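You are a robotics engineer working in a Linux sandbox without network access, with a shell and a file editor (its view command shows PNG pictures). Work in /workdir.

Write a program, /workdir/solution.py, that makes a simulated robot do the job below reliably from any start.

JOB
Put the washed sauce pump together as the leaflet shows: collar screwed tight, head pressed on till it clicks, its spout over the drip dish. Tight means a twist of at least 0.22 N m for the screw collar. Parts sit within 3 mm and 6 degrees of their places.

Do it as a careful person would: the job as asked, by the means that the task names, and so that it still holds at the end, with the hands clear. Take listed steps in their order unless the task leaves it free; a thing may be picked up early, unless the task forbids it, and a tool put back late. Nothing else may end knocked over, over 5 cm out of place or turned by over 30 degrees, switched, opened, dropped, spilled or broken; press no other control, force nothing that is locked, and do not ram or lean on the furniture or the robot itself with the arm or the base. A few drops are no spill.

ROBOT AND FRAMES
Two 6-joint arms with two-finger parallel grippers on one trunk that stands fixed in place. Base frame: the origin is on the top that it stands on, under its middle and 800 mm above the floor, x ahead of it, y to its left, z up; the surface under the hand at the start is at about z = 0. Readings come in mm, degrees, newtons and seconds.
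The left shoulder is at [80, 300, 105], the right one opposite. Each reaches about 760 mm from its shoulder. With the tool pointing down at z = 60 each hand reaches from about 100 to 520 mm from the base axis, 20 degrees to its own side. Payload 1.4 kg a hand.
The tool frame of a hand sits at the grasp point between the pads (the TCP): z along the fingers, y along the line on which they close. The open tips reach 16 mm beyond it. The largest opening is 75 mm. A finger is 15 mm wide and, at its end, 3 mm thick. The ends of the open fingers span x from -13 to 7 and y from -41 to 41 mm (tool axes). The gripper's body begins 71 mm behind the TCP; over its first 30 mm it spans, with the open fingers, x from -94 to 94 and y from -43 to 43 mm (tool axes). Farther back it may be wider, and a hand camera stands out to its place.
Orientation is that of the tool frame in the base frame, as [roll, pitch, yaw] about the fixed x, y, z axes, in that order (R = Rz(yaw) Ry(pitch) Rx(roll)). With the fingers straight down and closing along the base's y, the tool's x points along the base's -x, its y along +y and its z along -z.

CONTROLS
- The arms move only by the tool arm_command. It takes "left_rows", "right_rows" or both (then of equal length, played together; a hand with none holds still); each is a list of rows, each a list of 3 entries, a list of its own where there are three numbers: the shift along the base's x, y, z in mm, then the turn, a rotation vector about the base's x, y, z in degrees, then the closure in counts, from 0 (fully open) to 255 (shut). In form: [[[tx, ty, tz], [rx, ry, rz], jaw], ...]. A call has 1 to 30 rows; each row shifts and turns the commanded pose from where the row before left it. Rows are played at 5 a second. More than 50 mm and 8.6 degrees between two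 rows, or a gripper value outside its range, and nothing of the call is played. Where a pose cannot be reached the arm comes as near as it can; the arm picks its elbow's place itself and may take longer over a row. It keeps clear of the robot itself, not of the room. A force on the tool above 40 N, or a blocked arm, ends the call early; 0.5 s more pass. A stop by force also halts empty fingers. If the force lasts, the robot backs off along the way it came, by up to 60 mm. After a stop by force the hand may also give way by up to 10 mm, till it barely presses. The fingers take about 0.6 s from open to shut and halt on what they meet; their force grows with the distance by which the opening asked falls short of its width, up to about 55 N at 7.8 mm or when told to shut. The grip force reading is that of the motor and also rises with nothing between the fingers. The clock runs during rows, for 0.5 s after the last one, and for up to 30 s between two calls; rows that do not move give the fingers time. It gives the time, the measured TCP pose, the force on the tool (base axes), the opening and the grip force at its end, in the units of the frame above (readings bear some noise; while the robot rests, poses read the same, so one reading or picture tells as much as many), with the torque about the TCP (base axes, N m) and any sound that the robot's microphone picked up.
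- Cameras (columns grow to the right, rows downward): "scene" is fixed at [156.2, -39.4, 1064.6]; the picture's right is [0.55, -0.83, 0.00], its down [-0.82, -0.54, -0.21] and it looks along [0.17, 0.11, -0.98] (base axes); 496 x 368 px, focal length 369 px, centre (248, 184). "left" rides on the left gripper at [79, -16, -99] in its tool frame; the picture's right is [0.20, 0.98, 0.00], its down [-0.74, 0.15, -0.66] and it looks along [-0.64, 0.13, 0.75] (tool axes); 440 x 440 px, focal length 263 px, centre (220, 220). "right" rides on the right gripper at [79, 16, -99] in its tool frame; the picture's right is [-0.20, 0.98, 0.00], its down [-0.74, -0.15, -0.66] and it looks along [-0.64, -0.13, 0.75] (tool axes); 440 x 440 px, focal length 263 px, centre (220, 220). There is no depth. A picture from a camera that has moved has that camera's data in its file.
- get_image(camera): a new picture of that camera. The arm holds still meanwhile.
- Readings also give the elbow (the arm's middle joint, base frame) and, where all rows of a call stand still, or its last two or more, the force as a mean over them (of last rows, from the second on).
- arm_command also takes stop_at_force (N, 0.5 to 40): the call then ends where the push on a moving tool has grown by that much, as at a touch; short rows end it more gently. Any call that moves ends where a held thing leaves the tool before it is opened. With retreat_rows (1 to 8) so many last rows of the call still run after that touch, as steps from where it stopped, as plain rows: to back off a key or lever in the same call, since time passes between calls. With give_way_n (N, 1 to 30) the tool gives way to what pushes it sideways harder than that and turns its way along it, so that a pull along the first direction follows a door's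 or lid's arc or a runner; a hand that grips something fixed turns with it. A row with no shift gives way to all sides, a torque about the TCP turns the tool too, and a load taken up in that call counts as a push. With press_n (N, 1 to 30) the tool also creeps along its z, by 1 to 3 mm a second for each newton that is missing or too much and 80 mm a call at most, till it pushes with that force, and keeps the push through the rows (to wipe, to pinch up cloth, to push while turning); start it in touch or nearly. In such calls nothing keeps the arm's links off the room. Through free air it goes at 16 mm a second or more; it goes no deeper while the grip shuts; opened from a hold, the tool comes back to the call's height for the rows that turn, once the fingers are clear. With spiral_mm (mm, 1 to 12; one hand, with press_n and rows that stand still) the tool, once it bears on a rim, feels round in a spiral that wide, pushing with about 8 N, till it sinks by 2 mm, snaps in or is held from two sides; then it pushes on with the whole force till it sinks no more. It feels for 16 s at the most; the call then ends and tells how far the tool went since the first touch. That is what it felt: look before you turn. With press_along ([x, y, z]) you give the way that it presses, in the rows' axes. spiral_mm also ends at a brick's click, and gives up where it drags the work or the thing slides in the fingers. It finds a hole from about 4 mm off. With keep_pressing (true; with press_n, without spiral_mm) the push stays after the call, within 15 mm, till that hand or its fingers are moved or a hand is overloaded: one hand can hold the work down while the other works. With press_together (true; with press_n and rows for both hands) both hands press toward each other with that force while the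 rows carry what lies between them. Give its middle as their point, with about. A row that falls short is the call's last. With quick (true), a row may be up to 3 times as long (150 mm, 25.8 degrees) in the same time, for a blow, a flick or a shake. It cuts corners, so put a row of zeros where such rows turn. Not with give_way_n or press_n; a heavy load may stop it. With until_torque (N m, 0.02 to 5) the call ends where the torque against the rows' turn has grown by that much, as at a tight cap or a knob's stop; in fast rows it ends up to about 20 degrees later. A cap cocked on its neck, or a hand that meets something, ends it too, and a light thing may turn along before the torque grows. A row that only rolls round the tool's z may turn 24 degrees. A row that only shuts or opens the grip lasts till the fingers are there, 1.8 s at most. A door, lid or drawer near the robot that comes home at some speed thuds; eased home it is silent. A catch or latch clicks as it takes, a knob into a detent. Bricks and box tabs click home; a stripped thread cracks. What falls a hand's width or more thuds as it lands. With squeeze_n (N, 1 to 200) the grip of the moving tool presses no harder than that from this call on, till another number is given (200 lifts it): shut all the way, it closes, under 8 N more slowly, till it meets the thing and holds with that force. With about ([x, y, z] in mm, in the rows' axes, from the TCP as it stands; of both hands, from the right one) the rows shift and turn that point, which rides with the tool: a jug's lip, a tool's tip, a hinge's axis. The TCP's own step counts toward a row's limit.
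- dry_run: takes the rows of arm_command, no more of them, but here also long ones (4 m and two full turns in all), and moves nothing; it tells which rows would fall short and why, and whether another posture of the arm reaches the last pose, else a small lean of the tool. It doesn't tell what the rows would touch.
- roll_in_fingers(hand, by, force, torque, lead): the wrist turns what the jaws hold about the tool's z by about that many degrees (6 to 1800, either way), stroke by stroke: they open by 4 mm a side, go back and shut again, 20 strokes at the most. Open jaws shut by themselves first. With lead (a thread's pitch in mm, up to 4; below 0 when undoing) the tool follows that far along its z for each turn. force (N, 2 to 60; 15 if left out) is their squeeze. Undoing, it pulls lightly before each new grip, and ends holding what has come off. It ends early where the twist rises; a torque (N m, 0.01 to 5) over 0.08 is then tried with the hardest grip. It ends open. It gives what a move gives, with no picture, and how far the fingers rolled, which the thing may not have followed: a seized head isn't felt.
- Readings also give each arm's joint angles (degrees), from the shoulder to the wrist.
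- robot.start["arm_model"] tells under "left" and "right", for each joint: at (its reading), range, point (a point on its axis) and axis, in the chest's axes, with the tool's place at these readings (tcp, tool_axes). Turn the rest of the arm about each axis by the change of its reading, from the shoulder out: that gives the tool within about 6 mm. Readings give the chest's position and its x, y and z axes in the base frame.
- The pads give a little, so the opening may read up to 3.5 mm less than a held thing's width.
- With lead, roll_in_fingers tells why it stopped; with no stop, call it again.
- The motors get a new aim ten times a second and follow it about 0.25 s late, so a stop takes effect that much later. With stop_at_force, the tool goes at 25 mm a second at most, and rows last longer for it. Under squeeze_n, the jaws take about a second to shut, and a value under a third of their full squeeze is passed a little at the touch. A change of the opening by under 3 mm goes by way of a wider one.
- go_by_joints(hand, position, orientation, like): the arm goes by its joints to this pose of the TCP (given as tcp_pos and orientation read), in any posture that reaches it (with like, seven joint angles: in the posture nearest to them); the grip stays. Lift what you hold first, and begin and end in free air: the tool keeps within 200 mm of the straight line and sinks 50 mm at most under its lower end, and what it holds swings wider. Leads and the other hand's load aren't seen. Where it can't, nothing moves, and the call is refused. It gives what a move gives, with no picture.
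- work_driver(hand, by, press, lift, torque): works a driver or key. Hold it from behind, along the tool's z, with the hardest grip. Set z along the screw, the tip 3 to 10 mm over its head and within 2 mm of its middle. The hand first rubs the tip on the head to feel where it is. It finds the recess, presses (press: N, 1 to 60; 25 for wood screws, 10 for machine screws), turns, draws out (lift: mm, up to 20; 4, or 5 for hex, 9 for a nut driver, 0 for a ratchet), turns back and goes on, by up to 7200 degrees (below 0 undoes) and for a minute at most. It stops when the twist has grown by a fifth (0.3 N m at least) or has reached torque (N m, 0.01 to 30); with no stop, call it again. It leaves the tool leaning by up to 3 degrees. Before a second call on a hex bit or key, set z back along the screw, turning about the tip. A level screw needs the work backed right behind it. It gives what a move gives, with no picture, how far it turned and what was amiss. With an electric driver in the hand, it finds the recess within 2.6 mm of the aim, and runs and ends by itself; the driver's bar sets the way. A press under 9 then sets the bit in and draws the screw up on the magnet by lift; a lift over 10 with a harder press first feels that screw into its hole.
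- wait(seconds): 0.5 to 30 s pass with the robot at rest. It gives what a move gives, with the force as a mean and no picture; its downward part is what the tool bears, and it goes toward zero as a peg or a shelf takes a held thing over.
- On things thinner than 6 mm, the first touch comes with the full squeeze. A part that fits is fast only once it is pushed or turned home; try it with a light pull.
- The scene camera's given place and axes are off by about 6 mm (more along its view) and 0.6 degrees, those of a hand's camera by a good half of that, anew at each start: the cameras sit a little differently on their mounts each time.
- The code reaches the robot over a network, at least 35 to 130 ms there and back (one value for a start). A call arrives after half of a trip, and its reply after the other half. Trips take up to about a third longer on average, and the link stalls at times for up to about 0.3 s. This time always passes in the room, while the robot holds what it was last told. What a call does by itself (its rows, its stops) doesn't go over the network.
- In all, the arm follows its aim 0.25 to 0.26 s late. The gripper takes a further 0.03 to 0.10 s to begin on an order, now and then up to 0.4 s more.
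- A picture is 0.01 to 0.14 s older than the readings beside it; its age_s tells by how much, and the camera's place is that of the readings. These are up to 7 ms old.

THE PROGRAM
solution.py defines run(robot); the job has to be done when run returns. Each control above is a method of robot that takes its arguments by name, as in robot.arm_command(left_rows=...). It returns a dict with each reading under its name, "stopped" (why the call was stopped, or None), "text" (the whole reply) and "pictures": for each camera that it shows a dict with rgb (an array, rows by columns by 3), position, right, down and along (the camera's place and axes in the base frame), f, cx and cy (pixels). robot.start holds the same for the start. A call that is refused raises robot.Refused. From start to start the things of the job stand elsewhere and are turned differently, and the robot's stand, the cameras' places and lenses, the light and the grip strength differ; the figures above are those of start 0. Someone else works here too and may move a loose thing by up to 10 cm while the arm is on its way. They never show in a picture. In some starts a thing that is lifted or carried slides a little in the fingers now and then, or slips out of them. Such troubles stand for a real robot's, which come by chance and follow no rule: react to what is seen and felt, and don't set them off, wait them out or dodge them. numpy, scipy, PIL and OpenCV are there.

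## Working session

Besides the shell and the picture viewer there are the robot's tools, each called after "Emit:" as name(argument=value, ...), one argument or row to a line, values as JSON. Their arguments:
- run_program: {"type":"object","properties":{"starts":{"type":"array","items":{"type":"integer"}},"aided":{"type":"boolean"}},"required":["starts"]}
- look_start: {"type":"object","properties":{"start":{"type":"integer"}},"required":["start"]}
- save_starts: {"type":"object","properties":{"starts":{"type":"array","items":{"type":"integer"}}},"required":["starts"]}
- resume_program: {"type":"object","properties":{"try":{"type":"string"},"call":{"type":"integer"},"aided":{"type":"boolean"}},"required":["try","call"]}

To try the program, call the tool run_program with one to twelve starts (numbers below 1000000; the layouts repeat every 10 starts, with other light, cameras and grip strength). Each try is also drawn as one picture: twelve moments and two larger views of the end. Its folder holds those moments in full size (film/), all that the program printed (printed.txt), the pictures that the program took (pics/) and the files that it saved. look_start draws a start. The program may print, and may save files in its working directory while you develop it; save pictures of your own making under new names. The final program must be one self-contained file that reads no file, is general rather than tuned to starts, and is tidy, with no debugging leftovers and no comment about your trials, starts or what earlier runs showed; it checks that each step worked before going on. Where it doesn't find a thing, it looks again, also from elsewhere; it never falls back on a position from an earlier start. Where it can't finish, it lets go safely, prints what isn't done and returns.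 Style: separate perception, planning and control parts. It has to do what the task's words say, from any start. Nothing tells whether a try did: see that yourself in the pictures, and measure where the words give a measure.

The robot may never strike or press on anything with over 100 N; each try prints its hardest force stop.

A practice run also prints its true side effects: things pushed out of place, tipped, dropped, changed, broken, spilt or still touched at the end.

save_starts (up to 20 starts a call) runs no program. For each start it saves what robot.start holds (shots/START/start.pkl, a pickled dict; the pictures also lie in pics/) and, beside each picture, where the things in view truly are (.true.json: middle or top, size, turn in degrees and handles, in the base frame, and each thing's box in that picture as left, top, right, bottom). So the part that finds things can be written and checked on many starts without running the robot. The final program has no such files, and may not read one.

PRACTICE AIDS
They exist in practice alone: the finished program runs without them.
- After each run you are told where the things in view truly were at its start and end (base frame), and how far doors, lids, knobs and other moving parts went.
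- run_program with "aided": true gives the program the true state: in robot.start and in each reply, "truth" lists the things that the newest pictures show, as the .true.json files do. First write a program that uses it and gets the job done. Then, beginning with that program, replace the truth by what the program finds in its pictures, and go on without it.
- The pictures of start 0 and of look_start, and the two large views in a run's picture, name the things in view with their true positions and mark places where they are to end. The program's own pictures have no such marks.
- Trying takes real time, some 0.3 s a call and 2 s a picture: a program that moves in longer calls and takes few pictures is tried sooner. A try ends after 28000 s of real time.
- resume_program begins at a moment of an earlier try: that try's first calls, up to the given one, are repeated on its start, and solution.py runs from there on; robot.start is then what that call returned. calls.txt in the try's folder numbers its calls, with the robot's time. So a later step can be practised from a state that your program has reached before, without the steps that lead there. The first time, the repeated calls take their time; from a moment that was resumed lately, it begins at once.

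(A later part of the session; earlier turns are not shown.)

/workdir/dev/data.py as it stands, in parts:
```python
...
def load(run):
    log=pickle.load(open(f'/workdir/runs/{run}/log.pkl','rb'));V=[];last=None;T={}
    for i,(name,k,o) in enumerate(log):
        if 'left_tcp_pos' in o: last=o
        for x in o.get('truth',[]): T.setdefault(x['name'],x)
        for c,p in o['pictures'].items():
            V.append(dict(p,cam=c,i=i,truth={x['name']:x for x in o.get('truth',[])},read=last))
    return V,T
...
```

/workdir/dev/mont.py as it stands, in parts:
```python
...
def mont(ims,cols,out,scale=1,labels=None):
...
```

```bash
cd /workdir; cat dev/edge0.py; cat dev/data.py; cat dev/mont.py; cat dev/kin.py; cat dev/exp_base.py; cat dev/mk.sh
```

```text
import numpy as np,cv2,sys
sys.path.insert(0,'/workdir/dev')
from data import *
from scipy.ndimage import map_coordinates
class Shape:
    def __init__(s): s.P=[];s.T=[];s.tubes=[];s.balls=[];s.boxes=[];s.drums=[];s.W=[]
    def line(s,a,b,step=3.):
        a,b=np.array(a,float),np.array(b,float);L=np.linalg.norm(b-a);n=max(2,int(round(s.nominal(L)/step)))
        t=(np.arange(n)+.5)/n;s.P.append(a+t[:,None]*(b-a));s.T.append(np.tile((b-a)/L,(n,1)));return s
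    frozen=None;k=0
    def nominal(s,L):
        if Shape.frozen is None: return L
        if Shape.k==len(Shape.frozen): Shape.frozen.append(L)
        Shape.k+=1;return Shape.frozen[Shape.k-1]
    def rect(s,w,d,z,x=0,y=0,trim=0,step=4.):
        for sg in(1,-1):
            s.line([x-w/2+trim,y+sg*d/2,z],[x+w/2-trim,y+sg*d/2,z],step);s.line([x+sg*w/2,y-d/2+trim,z],[x+sg*w/2,y+d/2-trim,z],step)
        return s
    def ring(s,r,z,x=0,y=0):
        n=int(np.clip(s.nominal(r)*2,12,40));a=np.arange(n)*2*np.pi/n
        s.P.append(np.c_[x+r*np.cos(a),y+r*np.sin(a),np.full(n,z)]);s.T.append(np.c_[-np.sin(a),np.cos(a),0*a]);return s
    def tube(s,a,b,r):
        s.tubes.append((np.array(a,float),np.array(b,float),r,max(2,int(s.nominal(np.linalg.norm(np.subtract(a,b)))/3))));return s
    def drum(s,r,z0,z1,x=0,y=0,edges=True):
        s.drums.append((x,y,r,z0,z1))
        return s.tube([x,y,z0],[x,y,z1],r) if edges else s
    def box(s,w,d,z0,z1,x=0,y=0): s.boxes.append((np.array([x,y,(z0+z1)/2]),np.array([w/2,d/2,(z1-z0)/2])));return s
    def posts(s,w,d,z0,z1,x=0,y=0):
        for a in(1,-1):
            for b in(1,-1): s.line([x+a*w/2,y+b*d/2,z0],[x+a*w/2,y+b*d/2,z1],4.)
        return s
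    def contour(s,eye):
        P=list(s.P);T=list(s.T)
        for a,b,r,n in s.tubes:
            u=(b-a)/np.linalg.norm(b-a);e=eye-a;e=e-u*(e@u);d=np.linalg.norm(e);e=e/d;c=min(r/d,.999);w=np.cross(u,e)*np.sqrt(1-c*c)
            t=((np.arange(n)+.5)/n)[:,None]
            for sg in(1,-1): P.append(a+t*(b-a)+r*(c*e+sg*w));T.append(np.tile(u,(n,1)))
        for c,r in s.balls:
            e=eye-c;e=e/np.linalg.norm(e);u=np.cross(e,[.3,.9,.1]);u/=np.linalg.norm(u);w=np.cross(e,u);a=(np.arange(20)*np.pi/10)[:,None]
            P.append(c+r*(np.cos(a)*u+np.sin(a)*w));T.append(-np.sin(a)*u+np.cos(a)*w)
        return np.vstack(P),np.vstack(T),np.concatenate([np.full(len(p),i) for i,p in enumerate(P)])
    def hides(s,X,eye,m):
        D=eye-X;D=np.where(np.abs(D)<1e-9,1e-9,D);hit=np.zeros(len(X),bool)
        for c,h in s.boxes:
            t1=(c-h-m-X)/D;t2=(c+h+m-X)/D
            lo=np.minimum(t1,t2).max(1);hi=np.maximum(t1,t2).min(1);hit|=(hi>np.maximum(lo,0))&(lo<1)
        for x,y,r,z0,z1 in s.drums:
            ox,oy=X[:,0]-x,X[:,1]-y;a=D[:,0]**2+D[:,1]**2;b=ox*D[:,0]+oy*D[:,1];disc=b*b-a*(ox*ox+oy*oy-(r+m)**2);q=np.sqrt(np.maximum(disc,0))
            t1=(z0-m-X[:,2])/D[:,2];t2=(z1+m-X[:,2])/D[:,2]
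            lo=np.maximum((-b-q)/a,np.minimum(t1,t2));hi=np.minimum((-b+q)/a,np.maximum(t1,t2));hit|=(disc>0)&(hi>np.maximum(lo,0))&(lo<1)
        return hit
D0=dict(cube_x=85,cube_y=90,cube_w=44,cube_hole=14.5,pan_w=112,pan_d=92,pan_y=31.5,pan_wall=3,plate=10,pock_w=70,pock_d=50,pock_y=-50,
 lid_z=11,neck_r=19,neck_in=14.5,bar_r=13.5,bore=10.5,flange=18.5,flange_t=3,col_r=25,col_in=5.7,stem=5,foot_r=10,foot_h=12,dish_w=68,dish_d=48,knob_r=19.5,knob_z=27,
 lab_w=78,lab_z0=45,lab_z1=80,spring_r=8.5)
def shapes(d):
    Shape.k=0;g=type('g',(),d);S={}
    S['pump drying board']=Shape().rect(250,250,6,step=6).rect(250,250,0,step=6).box(250,250,0,6).rect(g.cube_w,g.cube_w,36,g.cube_x,g.cube_y).ring(g.cube_hole,36,g.cube_x,g.cube_y).box(g.cube_w,g.cube_w,6,36,g.cube_x,g.cube_y)
    s=Shape().rect(g.pan_w,g.pan_d,100,0,g.pan_y,3).rect(g.pan_w-2*g.pan_wall,g.pan_d-2*g.pan_wall,100,0,g.pan_y,2).box(g.pan_w,g.pan_d,0,100,0,g.pan_y).rect(124,167,g.plate,trim=8).rect(124,167,0,trim=8).box(124,167,0,g.plate).rect(g.pock_w,g.pock_d,g.plate,0,g.pock_y,3).posts(g.pan_w-1,g.pan_d-1,g.plate,100,0,g.pan_y)
    y=g.pan_y-g.pan_d/2
    s.line([-g.lab_w/2,y,g.lab_z0],[g.lab_w/2,y,g.lab_z0]).line([-g.lab_w/2,y,g.lab_z1],[g.lab_w/2,y,g.lab_z1]).line([-g.lab_w/2,y,g.lab_z0],[-g.lab_w/2,y,g.lab_z1]).line([g.lab_w/2,y,g.lab_z0],[g.lab_w/2,y,g.lab_z1])
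    S['sauce pump stand']=s
    S['pump lid']=Shape().rect(116,96,g.lid_z).box(116,96,g.lid_z-3,g.lid_z).ring(g.neck_r,29).ring(g.neck_in,29).drum(g.neck_r,g.lid_z,29)
    S['pump barrel']=Shape().ring(g.flange,88).ring(g.bore,88).drum(g.flange,88-g.flange_t,88,edges=False).drum(g.bar_r,0,88-g.flange_t)
    S['screw collar']=Shape().ring(g.col_r,20).ring(g.col_in,20).drum(g.col_r,0,20).ring(g.col_r,0)
    S['piston']=Shape().ring(g.stem-.5,75).drum(g.stem,g.foot_h,75).drum(g.foot_r,0,g.foot_h).ring(g.foot_r,g.foot_h)
    S['drip dish']=Shape().rect(g.dish_w,g.dish_d,20,trim=7).box(g.dish_w-3,g.dish_d-3,0,20)
    S['return spring']=Shape().ring(g.spring_r,39).drum(9,0,40)
    s=Shape().ring(g.knob_r,g.knob_z,0,33.5);s.drums.append((0,33.5,19,22,32));s.box(10,80,10,22,0,-15);S['pump head']=s
    return S
def truth_poses(T):
    return {n:(np.array(x['centre'])-[0,0,x['size'][2]/2],rz(np.radians(x['yaw']))) for n,x in T.items() if 'size' in x}
def camR(v): 
    u,_,w=np.linalg.svd(np.c_[v['right'],v['down'],v['along']]);return u@w
FM={}
def finger_mask(cam):
    m=np.zeros((440,440),np.uint8)
    pts=np.array([[0,290],[138,165],[158,170],[125,355],[215,350],[235,335],[268,340],[280,195],[302,190],[405,295],[440,340],[440,440],[0,440]])
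    if cam=='right': pts=pts*[-1,1]+[440,0]
    cv2.fillPoly(m,[pts.astype(np.int32)],1);return cv2.dilate(m,np.ones((17,17),np.uint8))>0
def prep(v):
    im=cv2.GaussianBlur((v['rgb'].astype(np.float32)/255)**.6*255,(0,0),.7)
    v['gx']=cv2.Sobel(im,cv2.CV_32F,1,0,ksize=3)/8;v['gy']=cv2.Sobel(im,cv2.CV_32F,0,1,ksize=3)/8
    v['mask']=finger_mask(v['cam']) if v['cam']!='scene' else np.zeros(im.shape[:2],bool)
    v['p']=np.array(v['position'],float);v['R']=camR(v);v['p0']=v['p'].copy();v['R0']=v['R'].copy()
def project(v,X):
    c=(X-v['p'])@v['R'];z=np.maximum(c[...,2:],1);return c[...,:2]/z*v['f']+[v['cx']-.5,v['cy']-.5],c[...,2]
def world_contour(v,S,poses):
    X=[];T=[];own=[];eid=[]
    for k,(n,s) in enumerate(S.items()):
        p,R=poses[n];a,t,e=s.contour((v['p']-p)@R);X.append(a@R.T+p);T.append(t@R.T);own.append(np.full(len(a),k));eid.append(e+100*k)
    return np.vstack(X),np.vstack(T),np.concatenate(own),np.concatenate(eid)
def visible(v,S,poses,pad=3):
    X,T,own,eid=world_contour(v,S,poses);u,z=project(v,X);H,W=v['mask'].shape
    ok=(z>20)&(u[:,0]>pad)&(u[:,1]>pad)&(u[:,0]<W-pad-1)&(u[:,1]<H-pad-1)
    ok[ok]=~v['mask'][u[ok,1].astype(int),u[ok,0].astype(int)]
    for k,(n,s) in enumerate(S.items()):
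        p,R=poses[n];i=np.flatnonzero(ok);ok[i]=~s.hides((X[i]-p)@R,(v['p']-p)@R,-.4)
    t=project(v,X+T*.1)[0]-u;nn=np.c_[-t[:,1],t[:,0]]/np.maximum(np.linalg.norm(t,axis=1),1e-9)[:,None]
    i=np.flatnonzero(ok);return i,X[i],u[i],nn[i],own[i],eid[i]
def response(v,u,n):
    x=u[...,0].astype(np.float32).reshape(len(u),-1);y=u[...,1].astype(np.float32).reshape(len(u),-1)
    gx=cv2.remap(v['gx'],x,y,cv2.INTER_LINEAR);gy=cv2.remap(v['gy'],x,y,cv2.INTER_LINEAR)
    a=np.sqrt(((gx*n[:,:1,None]+gy*n[:,1:,None])**2).mean(-1));b=np.sqrt(((gy*n[:,:1,None]-gx*n[:,1:,None])**2).mean(-1))
    return a,b
def search(v,u,n,r):
    s=np.arange(-r-.5,r+.6,.5);a,b=response(v,u[:,None]+n[:,None]*s[None,:,None],n)
    pk=(a[:,1:-1]>=a[:,:-2])&(a[:,1:-1]>a[:,2:])&(a[:,1:-1]>1.5)&(a[:,1:-1]>2*b[:,1:-1])
    sc=np.where(pk,np.minimum(a[:,1:-1],12)**.5*np.exp(-.5*(s[1:-1]/(.6*r))**2),0);k=sc.argmax(1)+1;i=np.arange(len(u))
    den=a[i,k-1]-2*a[i,k]+a[i,k+1];off=s[k]+.25*(a[i,k-1]-a[i,k+1])/np.where(den<-1e-6,den,-1)
    return off,sc.max(1)>0
def jac(v,X,n):
    c=(X-v['p'])@v['R'];g=np.c_[n,-(n*c[:,:2]).sum(1)/c[:,2]]*v['f']/c[:,2:]
    return g@v['R'].T
def coarse(v,S,poses,r=26):
    best=(-1,None);R0=v['R'].copy()
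    for roll in np.radians(np.arange(-5,5.1,1.25)):
        v['R']=R0@rz(roll);i,X,u,n,own,eid=visible(v,S,poses)
        if len(i)<40: continue
        if len(i)>260: k=np.linspace(0,len(i)-1,260).astype(int);X,u,n=X[k],u[k],n[k]
        g=np.arange(-r,r+1,1.5)/v['f'];w=np.stack(np.meshgrid(g,g),-1).reshape(-1,2)
        c=(X-v['p'])@v['R'];Q=Rot.from_rotvec(np.c_[w,0*w[:,0]]).as_matrix();cc=np.einsum('ni,kij->nkj',c,Q)
        a,b=response(v,cc[...,:2]/cc[...,2:]*v['f']+[v['cx']-.5,v['cy']-.5],n)
        sc=np.clip((a-1.5*b)/(a+3),0,1).mean(0);k=sc.argmax()
        if sc[k]>best[0]: best=(sc[k],v['R']@Q[k])
    v['R']=R0 if best[1] is None else best[1];return best[0]
def fit(v,S,poses,radii=(8,6,4,3,2,2),sp=6,sr=.06):
    for r in radii:
        i,X,u,n,own,eid=visible(v,S,poses)
        if len(i)<20:return 0,0,np.eye(6)
        off,ok=search(v,u,n,r);g=jac(v,X,n);J=-np.c_[g,np.cross(X-v['p'],g)]
        Pi=np.diag([1/sp**2]*3+[1/sr**2]*3);e=np.r_[v['p0']-v['p'],Rot.from_matrix(v['R0']@v['R'].T).as_rotvec()];d=np.zeros(6)
        for it in range(5):
            w=ok/(1+((off-J@d)/(.3*r))**2)/4;H=J.T@(J*w[:,None])+Pi;d=np.linalg.solve(H,J.T@(w*off)+Pi@e)
        v['p']=v['p']+d[:3];v['R']=Rot.from_rotvec(d[3:]).as_matrix()@v['R']
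    return (ok&(np.abs(off)<1)).mean(),len(i),np.linalg.inv(H)
def draw(v,S,poses,k=2):
    im=cv2.resize((255*(v['rgb'][...,::-1]/255)**.7).astype(np.uint8),None,fx=k,fy=k,interpolation=cv2.INTER_CUBIC)
    for p in visible(v,S,poses)[2]: cv2.circle(im,tuple((((p+.5)*k-.5)*16).astype(int)),14,(0,255,0),-1,cv2.LINE_AA,4)
    return im
if __name__=='__main__':
    from mont import mont
    S=shapes(D0);out={}
    for run in('004_start8','004_start3','004_start15'):
        V,T=load(run);poses=truth_poses(T);V=[v for v in V if v['cam']!='scene' and v['read'][v['cam']+'_finger_gap']>70]
        for v in V:
            prep(v);c=coarse(v,S,poses);v['q']=fit(v,S,poses);del v['gx'],v['gy']
        out[run]=(V,poses)
        print(run,np.round([v['q'][0] for v in V],2))
    pickle.dump(out,open('dev/fit0.pkl','wb'))
    V,poses=out['004_start3'];sel=[v for v in V if v['i'] in(96,62,40,113)];mont([draw(v,S,poses)[:600] for v in sel],2,'dev/v/b.png')
import pickle,numpy as np,cv2,sys
sys.path.insert(0,'/workdir/dev')
from kin import *
def load(run):
    log=pickle.load(open(f'/workdir/runs/{run}/log.pkl','rb'));V=[];last=None;T={}
    for i,(name,k,o) in enumerate(log):
        if 'left_tcp_pos' in o: last=o
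        for x in o.get('truth',[]): T.setdefault(x['name'],x)
        for c,p in o['pictures'].items():
            V.append(dict(p,cam=c,i=i,truth={x['name']:x for x in o.get('truth',[])},read=last))
    return V,T
def proj(v,X):
    d=np.asarray(X,float)-v['position'];z=d@v['along']
    return np.stack([v['cx']+v['f']*(d@v['right'])/z,v['cy']+v['f']*(d@v['down'])/z],-1),z
import cv2,sys,numpy as np
def mont(ims,cols,out,scale=1,labels=None):
    o=[]
    for i,im in enumerate(ims):
        if isinstance(im,str): im=cv2.imread(im)
        if scale!=1: im=cv2.resize(im,None,fx=scale,fy=scale,interpolation=cv2.INTER_CUBIC if scale>1 else cv2.INTER_AREA)
        im=np.ascontiguousarray(im).copy()
        if labels: cv2.putText(im,str(labels[i]),(3,14),0,0.45,(255,0,255),1,cv2.LINE_AA)
        o.append(im)
    H=max(i.shape[0] for i in o);W=max(i.shape[1] for i in o)
    o=[cv2.copyMakeBorder(i,0,H-i.shape[0],0,W-i.shape[1],0) for i in o]
    while len(o)%cols:o.append(np.zeros_like(o[0]))
    cv2.imwrite(out,np.vstack([np.hstack(o[i:i+cols]) for i in range(0,len(o),cols)]))
if __name__=='__main__':
    f=sys.argv[3:];mont(f,int(sys.argv[1]),'/workdir/dev/v/a.png',float(sys.argv[2]),[x.split('/')[-1][:-4] for x in f])
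import numpy as np
from scipy.spatial.transform import Rotation as Rot
BASE={'left':np.array([60.,300,105]),'right':np.array([60.,-300,105])}
MIRROR={'left':np.array([-1,1,1,1,1,-1.]),'right':np.array([1,1,1,1,-1,1.])}
def rx(a):c,s=np.cos(a),np.sin(a);return np.array([[1,0,0],[0,c,-s],[0,s,c]])
def ry(a):c,s=np.cos(a),np.sin(a);return np.array([[c,0,s],[0,1,0],[-s,0,c]])
def rz(a):c,s=np.cos(a),np.sin(a);return np.array([[c,-s,0],[s,c,0],[0,0,1]])
ZERO=np.array([0,0,90,0,90,0.])
LO=np.array([-148,-88,2,-88,2,-118.]);HI=np.array([173,118,175,88,178,118.])
def toq(hand,j): return np.radians((np.array(j)[[0,1,3,4,5,6]]-ZERO)*MIRROR[hand])
def toj(hand,q): return np.degrees(q)*MIRROR[hand]+ZERO
def fk(hand,q):
    R=rz(q[0]);p=BASE[hand]+R@[20,0,0]
    R=R@ry(q[1]);p=p+R@[0,0,264]
    R=R@ry(q[2]);p=p+R@[245,0,60]
    R=R@ry(q[3]);p=p+R@[74,0,0]
    R=R@rz(q[4])@rx(q[5]);p=p+R@[166.25,0,-44]
    return p,R@ry(np.pi/2)
def ik(hand,p,R):
    W=p-R@[44,0,166.25]-BASE[hand]
    a=np.arctan2(W[1],W[0]);r=np.hypot(W[0],W[1])-20
    M=rz(-a)@R@ry(-np.pi/2)
    q5=np.arcsin(M[1,0]);phi=np.arctan2(-M[2,0],M[0,0]);q6=np.arctan2(-M[1,2],M[1,1])
    x=r-74*np.cos(phi);z=W[2]+74*np.sin(phi)
    L1,L2=264,np.hypot(245,60);D=np.hypot(x,z)
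    c=(D*D-L1*L1-L2*L2)/(2*L1*L2)
    if abs(c)>1:return None,-99
    b=np.arccos(c)
    q2=np.arctan2(x,z)-np.arctan2(L2*np.sin(b),L1+L2*np.cos(b));q3=b-np.arctan2(245,60)
    q=np.array([a,q2,q3,phi-q2-q3,q5,q6]);j=toj(hand,q)
    return q,min((j-LO).min(),(HI-j).min(),np.degrees(b)-15)
def tool(yaw,tilt):
    # tilt>0: the gripper leans to the camera's far side (camera on top)
    return rz(np.radians(yaw))@ry(np.pi)@ry(np.radians(tilt))
if __name__=='__main__':
    import pickle
    d=pickle.load(open('shots/0/start.pkl','rb'))
    for h in BASE:
        q=toq(h,d[h+'_joint angles']);p,R=fk(h,q);print(p,d[h+'_tcp_pos'],Rot.from_matrix(R).as_euler('xyz',degrees=True),d[h+'_orientation'],ik(h,p,R)[0]-q)
    for t in (0,30): print(t,tool(0,t)@[79,0,-99],tool(0,t)[:,2])
    for (r,z) in ((230,180),(300,180),(370,180),(230,260),(300,260),(370,260),(450,260),(520,260),(590,260),(450,70),(520,70),(600,70),(680,70)):
        print('r',r,'z',z)
        for t in (-45,-30,-20,-10,0,10,20,30,45):
            print('  %4d'%t,''.join((lambda m:'#' if m>8 else '+' if m>2 else '.')(ik('right',BASE['right']*[1,1,0]+[r,0,z],tool(y,t))[1]) for y in range(-180,181,10)))
import pickle
class Rec:
    def __init__(s,robot):
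        s.r=robot;s.log=[('start',{},robot.start)];s.last=robot.start
        s.cmd={h:s.pose(h) for h in BASE};s.jaw={h:0 for h in BASE}
    def pose(s,h):
        return np.array(s.last[h+'_tcp_pos']),Rot.from_euler('xyz',s.last[h+'_orientation'],degrees=True).as_matrix()
    def call(s,name,**k):
        o=getattr(s.r,name)(**k);s.log.append((name,k,o))
        if 'left_tcp_pos' in o:s.last=o
        return o
    def rows(s,h,poses):
        p0,R0=s.cmd[h];out=[]
        for p,R in poses:
            d=p-p0;w=Rot.from_matrix(R@R0.T).as_rotvec(degrees=True)
            n=int(max(1,np.ceil(max(np.linalg.norm(d)/30,np.linalg.norm(w)/7))))
            out+=[[(d/n).tolist(),(w/n).tolist(),s.jaw[h]]]*n;p0,R0=p,R
        s.cmd[h]=(p0,R0);return out
    def go(s,h,p,R,joint=True,**k):
        p=np.array(p,float);q1,m=ik(h,p,R)
        if m<0: print('unreachable',h,p,m);return None
        if joint:
            q0,_=ik(h,*s.cmd[h]);n=int(np.ceil(np.abs(q1-q0).max()/0.08))+1
            poses=[fk(h,q0+(q1-q0)*t) for t in np.linspace(0,1,n+1)[1:]]
        else: poses=[(p,R)]
        rows=s.rows(h,poses)
        for i in range(0,len(rows),30):
            o=s.call('arm_command',**{h+'_rows':rows[i:i+30]},**k)
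            if o['stopped']:print('STOP',o['text']);break
        pm,Rm=s.pose(h)
        print(h,p.round(1),'err',(pm-p).round(1),Rot.from_matrix(Rm@R.T).as_rotvec(degrees=True).round(1),'dq',np.degrees(toq(h,o[h+'_joint angles'])-q1).round(1),'F',o[h+'_wrist_force'],'t',o['t'],list(o['pictures']))
        return o
    def save(s,name='log.pkl'): pickle.dump(s.log,open(name,'wb'))
cd /workdir; (sed '/^if __name__/,$d' dev/kin.py; cat dev/exp_base.py dev/$1) > solution.py
```

View /workdir/start0/pics/000_scene.png

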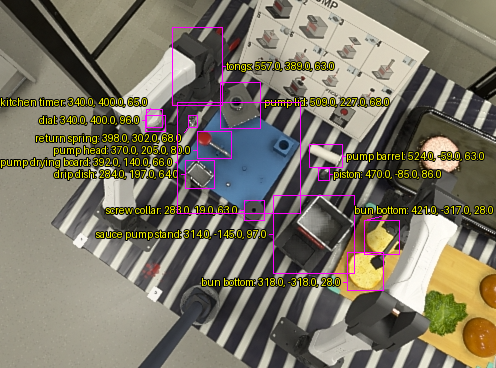

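```bash
cd /workdir; ls -la start0/pics shots/0/pics runs/*; cat shots/0/pics/*scene.true.json | python3 -c "
import json,sys
d=json.load(sys.stdin)
print(json.dumps(d)[:3000])"; cat dev/fing.py; cat dev/err2.py; cat dev/ortho.py; cat dev/exp2.py
```

```text
runs/002_start1:
total 12
drwxr-xr-x 3 agent agent 4096 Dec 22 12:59 .
drwxr-xr-x 8 agent agent 4096 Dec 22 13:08 ..
drwxr-xr-x 2 agent agent 4096 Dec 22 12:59 pics

runs/003_start8:
total 12864
drwxr-xr-x 2 agent agent     4096 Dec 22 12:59 .
drwxr-xr-x 8 agent agent     4096 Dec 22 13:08 ..
-rw-r--r-- 1 agent agent      761 Jan  1  1970 calls.txt
-rw-r--r-- 1 agent agent  1430867 Jan  1  1970 film.png
-rw-r--r-- 1 agent agent 11710559 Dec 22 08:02 log.pkl
-rw-r--r-- 1 agent agent     3963 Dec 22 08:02 printed.txt
-rw-r--r-- 1 agent agent     4350 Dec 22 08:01 solution.py

runs/004_start15:
total 1588
drwxr-xr-x 2 agent agent    4096 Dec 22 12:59 .
drwxr-xr-x 8 agent agent    4096 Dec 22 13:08 ..
-rw-r--r-- 1 agent agent    3988 Jan  1  1970 calls.txt
-rw-r--r-- 1 agent agent 1592446 Jan  1  1970 film.png
-rw-r--r-- 1 agent agent   11817 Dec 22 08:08 printed.txt
-rw-r--r-- 1 agent agent    5722 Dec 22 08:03 solution.py

runs/004_start3:
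total 38488
drwxr-xr-x 2 agent agent     4096 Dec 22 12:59 .
drwxr-xr-x 8 agent agent     4096 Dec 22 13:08 ..
-rw-r--r-- 1 agent agent     3094 Jan  1  1970 calls.txt
-rw-r--r-- 1 agent agent  1687884 Jan  1  1970 film.png
-rw-r--r-- 1 agent agent 37685187 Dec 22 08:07 log.pkl
-rw-r--r-- 1 agent agent     9174 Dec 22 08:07 printed.txt
-rw-r--r-- 1 agent agent     5722 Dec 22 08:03 solution.py

runs/004_start8:
total 40724
drwxr-xr-x 2 agent agent     4096 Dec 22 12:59 .
drwxr-xr-x 8 agent agent     4096 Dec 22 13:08 ..
-rw-r--r-- 1 agent agent     3242 Jan  1  1970 calls.txt
-rw-r--r-- 1 agent agent  1623051 Jan  1  1970 film.png
-rw-r--r-- 1 agent agent 40041680 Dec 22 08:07 log.pkl
-rw-r--r-- 1 agent agent     9282 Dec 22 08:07 printed.txt
-rw-r--r-- 1 agent agent     5722 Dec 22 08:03 solution.py

runs/005_start8:
total 1360
drwxr-xr-x 4 agent agent    4096 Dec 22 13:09 .
drwxr-xr-x 8 agent agent    4096 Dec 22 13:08 ..
-rw-r--r-- 1 agent agent    1853 Jan  1  1970 calls.txt
drwxr-xr-x 2 agent agent    4096 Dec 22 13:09 film
-rw-r--r-- 1 agent agent 1345287 Jan  1  1970 film.png
-rw-r--r-- 1 agent agent    8827 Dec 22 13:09 out.txt
drwxr-xr-x 2 agent agent    4096 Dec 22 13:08 pics
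-rw-r--r-- 1 agent agent     689 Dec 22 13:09 printed.txt
-rw-r--r-- 1 agent agent    4683 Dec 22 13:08 solution.py

shots/0/pics:
total 820
drwxr-xr-x 2 agent agent   4096 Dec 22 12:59 .
drwxr-xr-x 3 agent agent   4096 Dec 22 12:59 ..
-rw-r--r-- 1 agent agent    194 Jan  1  1970 000_left.json
-rw-r--r-- 1 agent agent 246030 Jan  1  1970 000_left.png
-rw-r--r-- 1 agent agent   2657 Jan  1  1970 000_left.true.json
-rw-r--r-- 1 agent agent    196 Jan  1  1970 000_right.json
-rw-r--r-- 1 agent agent 250044 Jan  1  1970 000_right.png
-rw-r--r-- 1 agent agent   2598 Jan  1  1970 000_right.true.json
-rw-r--r-- 1 agent agent    195 Jan  1  1970 000_scene.json
-rw-r--r-- 1 agent agent 303073 Jan  1  1970 000_scene.png
-rw-r--r-- 1 agent agent   2868 Jan  1  1970 000_scene.true.json

start0/pics:
total 828
drwxr-xr-x 2 agent agent   4096 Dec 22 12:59 .
drwxr-xr-x 3 agent agent   4096 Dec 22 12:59 ..
-rw-r--r-- 1 agent agent    194 Jan  1  1970 000_left.json
-rw-r--r-- 1 agent agent 249771 Jan  1  1970 000_left.png
-rw-r--r-- 1 agent agent    196 Jan  1  1970 000_right.json
-rw-r--r-- 1 agent agent 246651 Jan  1  1970 000_right.png
-rw-r--r-- 1 agent agent    195 Jan  1  1970 000_scene.json
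-rw-r--r-- 1 agent agent 324652 Jan  1  1970 000_scene.png
{"time_s": 0.0, "things": [{"name": "sauce pump stand", "centre": [314.0, -145.0, 97.0], "size": [124.0, 167.0, 100.0], "yaw": -97.0, "tilt": 2, "foot_top_z": [44.0, 150.0], "box": [273, 195, 354, 273]}, {"name": "pump lid", "centre": [509.0, 227.0, 68.0], "size": [116.0, 96.0, 29.0], "yaw": 60.0, "tilt": 5, "foot_top_z": [47.0, 89.0], "box": [220, 82, 260, 128]}, {"name": "pump barrel", "centre": [524.0, -59.0, 63.0], "size": [37.0, 37.0, 88.0], "yaw": -173.0, "tilt": 87, "foot_top_z": [38.0, 89.0], "box": [309, 144, 342, 167]}, {"name": "return spring", "centre": [398.0, 302.0, 68.0], "size": [19.0, 18.0, 40.0], "yaw": -128.0, "tilt": 0, "foot_top_z": [48.0, 88.0], "box": [188, 115, 197, 127]}, {"name": "piston", "centre": [470.0, -85.0, 86.0], "size": [20.0, 20.0, 75.0], "yaw": -155.0, "tilt": 0, "foot_top_z": [48.0, 123.0], "box": [318, 168, 329, 180]}, {"name": "drip dish", "centre": [284.0, 197.0, 64.0], "size": [69.0, 49.0, 20.0], "yaw": 83.0, "tilt": 0, "foot_top_z": [54.0, 74.0], "box": [185, 160, 214, 188]}, {"name": "screw collar", "centre": [283.0, 19.0, 63.0], "size": [52.0, 52.0, 20.0], "yaw": 178.0, "tilt": 12, "foot_top_z": [46.0, 80.0], "box": [244, 200, 264, 220]}, {"name": "pump head", "centre": [370.0, 205.0, 80.0], "size": [39.0, 106.0, 33.0], "yaw": 0.0, "tilt": 1, "foot_top_z": [63.0, 97.0], "box": [197, 131, 231, 158]}, {"name": "bun bottom", "centre": [421.0, -317.0, 28.0], "corners": [[468.0, -324.0, 24.0], [434.0, -271.0, 28.0], [377.0, -303.0, 29.0], [415.0, -362.0, 23.0]], "top_z": 38.0, "box": [364, 220, 399, 254]}, {"name": "dial", "centre": [340.0, 400.0, 96.0], "moves": "turns", "axis": [0.0, 0.0, -1.0], "pivot": [340.0, 400.0, 87.0], "now": 0.0, "shut_open": [0.0, 355.0], "box":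 [146, 109, 162, 127]}, {"name": "bun bottom", "centre": [318.0, -318.0, 28.0], "corners": [[366.0, -319.0, 31.0], [326.0, -270.0, 25.0], [270.0, -325.0, 24.0], [318.0, -367.0, 30.0]], "top_z": 41.0, "box": [347, 252, 383, 290]}, {"name": "kitchen timer", "centre": [340.0, 400.0, 65.0], "size": [62.0, 62.0, 34.0], "yaw": -65.0, "tilt": 0, "foot_top_z": [48.0, 83.0], "box": [145, 115, 165, 131]}, {"name": "pump drying board", "centre": [392.0, 140.0, 66.0], "size": [250.0, 250.0, 36.0], "yaw": -90.0, "tilt": 0, "foot_top_z": [48.0, 84.0], "box": [177, 102, 300, 213]}, {"name": "tomato slice", "centre": [445.0, -430.0, 22.0], "corners": [[489.0, -420.0, 22.0], [435.0, -385.0, 20.0], [396.0, -437.0, 22.0], [451.0, -471.0, 20.0]], "top_z": 26.0}, {"name": "tongs", "centre": [557.0, 389.0, 63.0], "size": [269.0, 45.0, 30.0], "yaw": -2.0, "tilt": 0, "foot_top_z": [48.0, 78.0], "handles": [[524.0, 376.0, 63.0]], "box": [172, 27, 222, 105]}, {"name": "tomato slice", "centre": [310.0, -444.0, 22.0], "corners": [[356.0, -431.0, 23.0], [303.0, -397.0, 23.0], [270.0, -457.0, 21.0], [330.0, -481.0, 21.0]], "top_z": 27.0}]}
from edge0 import *
from mont import mont
np.set_printoptions(precision=1,suppress=True,linewidth=170)
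V=[]
def add(p,h,gap,key):
    s=1 if h=='left' else -1;v=dict(p,cam=h);prep(v);v['mask'][:]=0
    v['p']=np.array([79,-16.*s,-99]);u,_,w=np.linalg.svd(np.array([[.203*s,.979,0],[-.739,.153*s,-.656],[-.642,.133*s,.755]]).T);v['R']=u@w;v['p0']=v['p'].copy();v['R0']=v['R'].copy();v['gap']=gap;v['key']=key;V.append(v)
for s in range(20):
    d=pickle.load(open(f'shots/{s}/start.pkl','rb'))
    for h in BASE: add(d['pictures'][h],h,75,(s,h))
for run,s in(('004_start8',8),('004_start3',3)):
    W=load(run)[0]
    for h in BASE:
        for v in [v for v in W if v['cam']==h][-4:]: add({k:v[k] for k in('rgb','position','right','down','along','f','cx','cy')},h,v['read'][h+'_finger_gap'],(s,h))
X0=np.array([[-46,0,-42],[-8,0,13],[5,0,13.5],[6,2.5,12],[6,8,-11],[9,22,-55.]]);E=[(0,1,20),(1,2,4),(2,3,3),(3,4,9),(4,5,16)]
def pts(Xv,gap):
    P=[];T=[];A=[]
    for sg in(1,-1):
        for a,b,n in E:
            if a<2 and gap<40: continue
            for t in np.linspace(.15,.85,n):
                M=np.diag([1,sg,1.]);P.append(M@(Xv[a]*(1-t)+Xv[b]*t+[0,gap/2,0]));T.append(M@(Xv[b]-Xv[a]));J=np.zeros((3,18));J[:,3*a:3*a+3]=M*(1-t);J[:,3*b:3*b+3]=M*t;A.append(J)
    return np.array(P),np.array(T),np.array(A)
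keys=sorted({v['key'] for v in V});Xv=X0.copy()
for r in (14,12,10,8,6,5,4,3,3,2,2):
    N=18+6*len(keys);H=np.zeros((N,N));b=np.zeros(N);res=[]
    for v in V:
        X,T,A=pts(Xv,v['gap']);u=project(v,X)[0];t=project(v,X+T*.01)[0]-u;n=np.c_[-t[:,1],t[:,0]]/np.linalg.norm(t,axis=1)[:,None]
        off,ok=search(v,u,n,r);g=jac(v,X,n);J=np.zeros((len(X),N));J[:,:18]=np.einsum('ni,nij->nj',g,A);k=18+6*keys.index(v['key']);J[:,k:k+6]=-np.c_[g,np.cross(X-v['p'],g)]
        w=ok/(1+(off/(.3*r))**2);H+=J.T@(J*w[:,None]);b+=J.T@(w*off);res.append(off[ok])
    W=np.diag([1/4]*3+[1/.005**2]*3)
    for k,key in enumerate(keys):
        v=[v for v in V if v['key']==key][0];sl=slice(18+6*k,24+6*k);H[sl,sl]+=W;b[sl]+=W@np.r_[v['p0']-v['p'],Rot.from_matrix(v['R0']@v['R'].T).as_rotvec()]
    w=np.full((6,3),.3);w[1:3,1]=1e4;w[[0,5],2]=100;H[:18,:18]+=np.diag(w.ravel());b[:18]+=w.ravel()*(X0-Xv).ravel()
    d=np.linalg.solve(H,b);Xv+=d[:18].reshape(6,3)
    for v in V: x=d[18+6*keys.index(v['key']):][:6];v['p']=v['p']+x[:3];v['R']=Rot.from_rotvec(x[3:]).as_matrix()@v['R']
print(np.median(np.abs(np.concatenate(res))),Xv);M=np.array([v['p']-v['p0'] for v in V[:40]]);print(M.mean(0),M.std(0),[(v['key'],v['p']-v['p0']) for v in V[40::4]])
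ims=[]
for v in (V[40],V[46]):
    im=cv2.resize((255*(v['rgb'][...,::-1]/255)**.6).astype(np.uint8),None,fx=3,fy=3,interpolation=cv2.INTER_CUBIC)
    for p in project(v,pts(Xv,v['gap'])[0])[0]: cv2.circle(im,tuple((((p+.5)*3-.5)*16).astype(int)),18,(0,255,0),-1,cv2.LINE_AA,4)
    ims.append(im[480:950,300:1080])
mont(ims,2,'dev/v/b.png')
from err import *
def grav(h,q):
    P,A=frames(h,q);p,R=fk(h,q)
    cm=[(1,(P[1]+P[2])/2,1.47),(2,(P[2]+P[3])/2,.98),(3,(P[3]+P[4])/2,.47),(4,P[4],.4),(5,P[4]+R[:,2]*75,.7)]
    return np.array([sum(np.cross(c-P[j],[0,0,-9.81*m])@A[j] for k,c,m in cm if k>=j) for j in range(6)])/1000
def rows(run,h):
    V=data[run][0];log=pickle.load(open(f'runs/{run}/log.pkl','rb'));out=[]
    for v in V:
        if v['cam']!=h or v['q'][0]<.55 or v['q'][1]<100: continue
        q=toq(h,v['read'][h+'_joint angles']);P,A=frames(h,q)
        prev=[toq(h,o[h+'_joint angles']) for _,_,o in log[:v['i']] if 'left_tcp_pos' in o]
        prev=[x for x in prev if np.abs(x-q).max()>.01];mv=np.tanh((q-prev[-1])/.02) if prev else np.zeros(6)
        e=np.r_[v['p']-v['p0'],Rot.from_matrix(v['R']@v['R0'].T).as_rotvec()];j=np.vstack([np.cross(A,v['p0']-P).T,A.T])
        Rt=fk(h,q)[1];M=np.zeros((6,6));M[:3,:3]=Rt;M[3:,3:]=Rt
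        out.append(dict(e=e,j=j,M=M,q=q,g=grav(h,q),mv=mv,C=v['q'][2]*4,i=v['i']))
    return out
if __name__=='__main__':
 RW={(run,h):rows(run,h) for run in data for h in BASE}
 rad=np.radians
 feats={'off':(lambda r:r['j'],[rad(2)]*6),'mount':(lambda r:r['M'],[2.5]*3+[rad(.3)]*3),'grav':(lambda r:r['j']*r['g'],rad([1,.3,.3,1,1,1])),'gsign':(lambda r:r['j']*np.tanh(r['g']/.05),[rad(.5)]*6),
  'mv':(lambda r:r['j']*r['mv'],[rad(.5)]*6),'gain':(lambda r:r['j']*r['q'],[.02]*6),'sin':(lambda r:np.c_[r['j']*np.sin(r['q']),r['j']*np.cos(r['q'])],[.01]*12),'sin2':(lambda r:np.c_[r['j']*np.sin(2*r['q']),r['j']*np.cos(2*r['q'])],[.005]*12),'base':(lambda r:np.eye(6),[2]*3+[.005]*3)}
 for use in (['off','mount'],['off','mount','grav'],['off','mount','mv'],['off','mount','gain'],['off','mount','gsign'],['off','mount','sin'],['off','mount','sin2'],['off','mount','base'],['off','mount','grav','mv'],['off','mount','grav','mv','gain']):
  tot=0;show=[];RR=[]
  for key,W in RW.items():
    sd=np.concatenate([feats[u][1] for u in use]);best=None
    for s in (.03,.06,.1,.15,.25,.4):
        A=np.vstack([np.hstack([feats[u][0](r) for u in use]) for r in W]);e=np.concatenate([r['e'] for r in W])
        from scipy.linalg import block_diag
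        N=block_diag(*[r['C']+r['j']@r['j'].T*rad(s)**2 for r in W]);K=(A*sd**2)@A.T+N
        ll=-.5*e@np.linalg.solve(K,e)-.5*np.linalg.slogdet(K)[1]
        if best is None or ll>best[0]: best=(ll,s,sd**2*(A.T@np.linalg.solve(K,e)),A)
    tot+=best[0];show.append((key,len(W),best[1],best[2]));RR.append((e-best[3]@best[2]).reshape(-1,6))
  RR=np.vstack(RR);print(use,round(tot),[x[2] for x in show],'median res mm',np.median(np.abs(RR[:,:3]),0),'deg',np.degrees(np.median(np.abs(RR[:,3:]),0)))
 for k,n,s,x in show: print(k,n,'off',np.degrees(x[:6]),'mount',x[6:9],np.degrees(x[9:12]),'\n      grav',np.degrees(x[12:18]),'mv',np.degrees(x[18:24]),'gain%',100*x[24:30])
 print(np.array([r['g'] for r in W]).std(0),np.array([r['g'] for r in W]).mean(0))
from err import *
from mont import mont
def ortho(V,G,S=None,poses=None):
    st=[]
    for v in V:
        u,z=project(v,G);im=cv2.remap(v['rgb'],u[...,0].astype(np.float32),u[...,1].astype(np.float32),cv2.INTER_LINEAR).astype(np.float32)
        bad=cv2.remap(v['mask'].astype(np.uint8),u[...,0].astype(np.float32),u[...,1].astype(np.float32),cv2.INTER_NEAREST,borderValue=1)>0
        im[bad|(z<30)|(z>420)]=np.nan;st.append(im.astype(np.float16))
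    st=np.sort(np.array(st),0);n=(~np.isnan(st)).sum(0);return np.nan_to_num(np.take_along_axis(st,(n//2)[None].clip(0,len(st)-1),0)[0]).astype(np.uint8)[...,::-1]
if __name__=='__main__':
    V,poses=data['004_start15'];V=[v for v in V if v['q'][0]>.6 and v['q'][1]>100]
    x,y=np.meshgrid(np.arange(700,100,-1.),np.arange(450,-350,-1.),indexing='ij');a=ortho(V,np.stack([x,y,0*x+48],-1))
    p,R=poses['pump drying board'];y,x=np.meshgrid(np.arange(150,-150,-.5),np.arange(-150,150,.5),indexing='ij');b=ortho(V,np.stack([x,y,0*x+8],-1)@R.T+p)
    for k in range(0,600,100): b[k,:]=b[:,k]=(255,0,255)
    mont([a,b],2,'dev/v/b.png')
    g=cv2.cvtColor(a,cv2.COLOR_BGR2GRAY).astype(float)
    for row in(165,195,330,480):
        l=g[row-2:row+3].mean(0);e=np.flatnonzero(np.diff((l>115).astype(int)));print(700-row,(450-e-(115-l[e])/(l[e+1]-l[e])).round(1).tolist())
def run(robot):
    r=Rec(robot);rng=np.random.default_rng(int(robot.start['pictures']['scene']['f']*10))
    T={x['name']:np.array(x['centre']) for x in robot.start['truth']}
    names=[n for n in ['sauce pump stand','sauce pump stand','pump drying board','pump lid','pump barrel','return spring','piston','drip dish','screw collar','pump head'] if n in T]
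    for h in BASE:
        p,R=r.cmd[h]; r.go(h,p+[0,0,30],R,joint=False); r.go(h,p+[0,0,110],tool(0,-25),joint=False)
    home={'left':([280,400,260],tool(20,-35)),'right':([280,-400,260],tool(-20,-35))}
    for h in BASE: r.go(h,*home[h])
    r.call('get_image',camera='scene')
    for h in BASE:
        C=np.array([79,-16 if h=='left' else 16,-99.])
        def safe(q):
            p,R=fk(h,q);pts=np.array([[0,41,16],[0,-41,16],C,C+[20,0,20],[-90,45,-71],[-90,-45,-71],[30,50,-71],[30,-50,-71]])@R.T+p
            return pts[:,2].min()>165 and pts[:,0].max()<520 and pts[:,0].min()>110 and (pts[:,1]*(1 if h=='left' else -1)).min()>-210
        views=[]
        while len(views)<36:
            n=names[len(views)%len(names)]
            for k in range(3000):
                R=rz(rng.uniform(-np.pi,np.pi))@ry(np.pi)@ry(np.radians(rng.uniform(-45,50)))@rx(np.radians(rng.normal()*10))
                d=R@Rot.from_rotvec([rng.normal()*.15,rng.uniform(-.55,-.1),0]).apply([-.642,0,.755])
                p=T[n]-d*rng.uniform(130,260+k/10)-R@C
                q,m=ik(h,p,R)
                if m>5 and safe(q): views.append(q);break
            else: names.append(names.pop(len(views)%len(names)));views.append(None)
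        views=[v for v in views if v is not None]
        qh=ik(h,*home[h])[0];q=qh;i=0
        while views:
            k=int(np.argmin([np.abs(v-q).max() for v in views]));v=views.pop(k)
            if not all(safe(q+(v-q)*t) for t in np.linspace(0,1,20)):
                if not all(safe(qh+(w-qh)*t) for t in np.linspace(0,1,20) for w in(q,v)): continue
                r.go(h,*fk(h,qh))
            r.go(h,*fk(h,v));r.call('get_image',camera=h);q=v;i+=1
            if i%12==3:
                for s in (1,-1):
                    r.go(h,*fk(h,v+s*np.radians([2,-2,2,2,4,4])));r.go(h,*fk(h,v));r.call('get_image',camera=h)
        r.go(h,*home[h])
        for j in (0,90,170,255):
            r.call('arm_command',**{h+'_rows':[[[0,0,0],[0,0,0],j]]*3});r.call('get_image',camera=h)
    r.save()
```

```bash
cd /workdir; cat > dev/t.py <<'E'
from data import *
from mont import mont
V,T=load('004_start3')
V=[v for v in V if v['cam']!='scene']
print([(v['i'],v['cam'][0]) for v in V])
sel=V[0:60:5]
mont([(255*(v['rgb'][...,::-1]/255)**.75).astype(np.uint8) for v in sel],4,'dev/v/a.png',1,[v['i'] for v in sel])
E
python3 dev/t.py
```

```text
[(0, 'r'), (0, 'l'), (8, 'l'), (12, 'l'), (14, 'l'), (17, 'l'), (20, 'l'), (22, 'l'), (24, 'l'), (26, 'l'), (28, 'l'), (30, 'l'), (32, 'l'), (34, 'l'), (36, 'l'), (38, 'l'), (40, 'l'), (42, 'l'), (44, 'l'), (47, 'l'), (50, 'l'), (54, 'l'), (56, 'l'), (58, 'l'), (60, 'l'), (62, 'r'), (64, 'r'), (66, 'r'), (69, 'r'), (72, 'r'), (74, 'r'), (76, 'r'), (78, 'r'), (80, 'r'), (82, 'r'), (84, 'r'), (86, 'r'), (88, 'r'), (90, 'r'), (92, 'r'), (94, 'r'), (96, 'r'), (99, 'r'), (102, 'r'), (104, 'r'), (107, 'r'), (109, 'r'), (111, 'r'), (113, 'r'), (115, 'r'), (117, 'r'), (119, 'r'), (121, 'r'), (123, 'r'), (125, 'r'), (127, 'r'), (130, 'r'), (133, 'r'),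 (136, 'r'), (138, 'r'), (140, 'r'), (142, 'r')]
```

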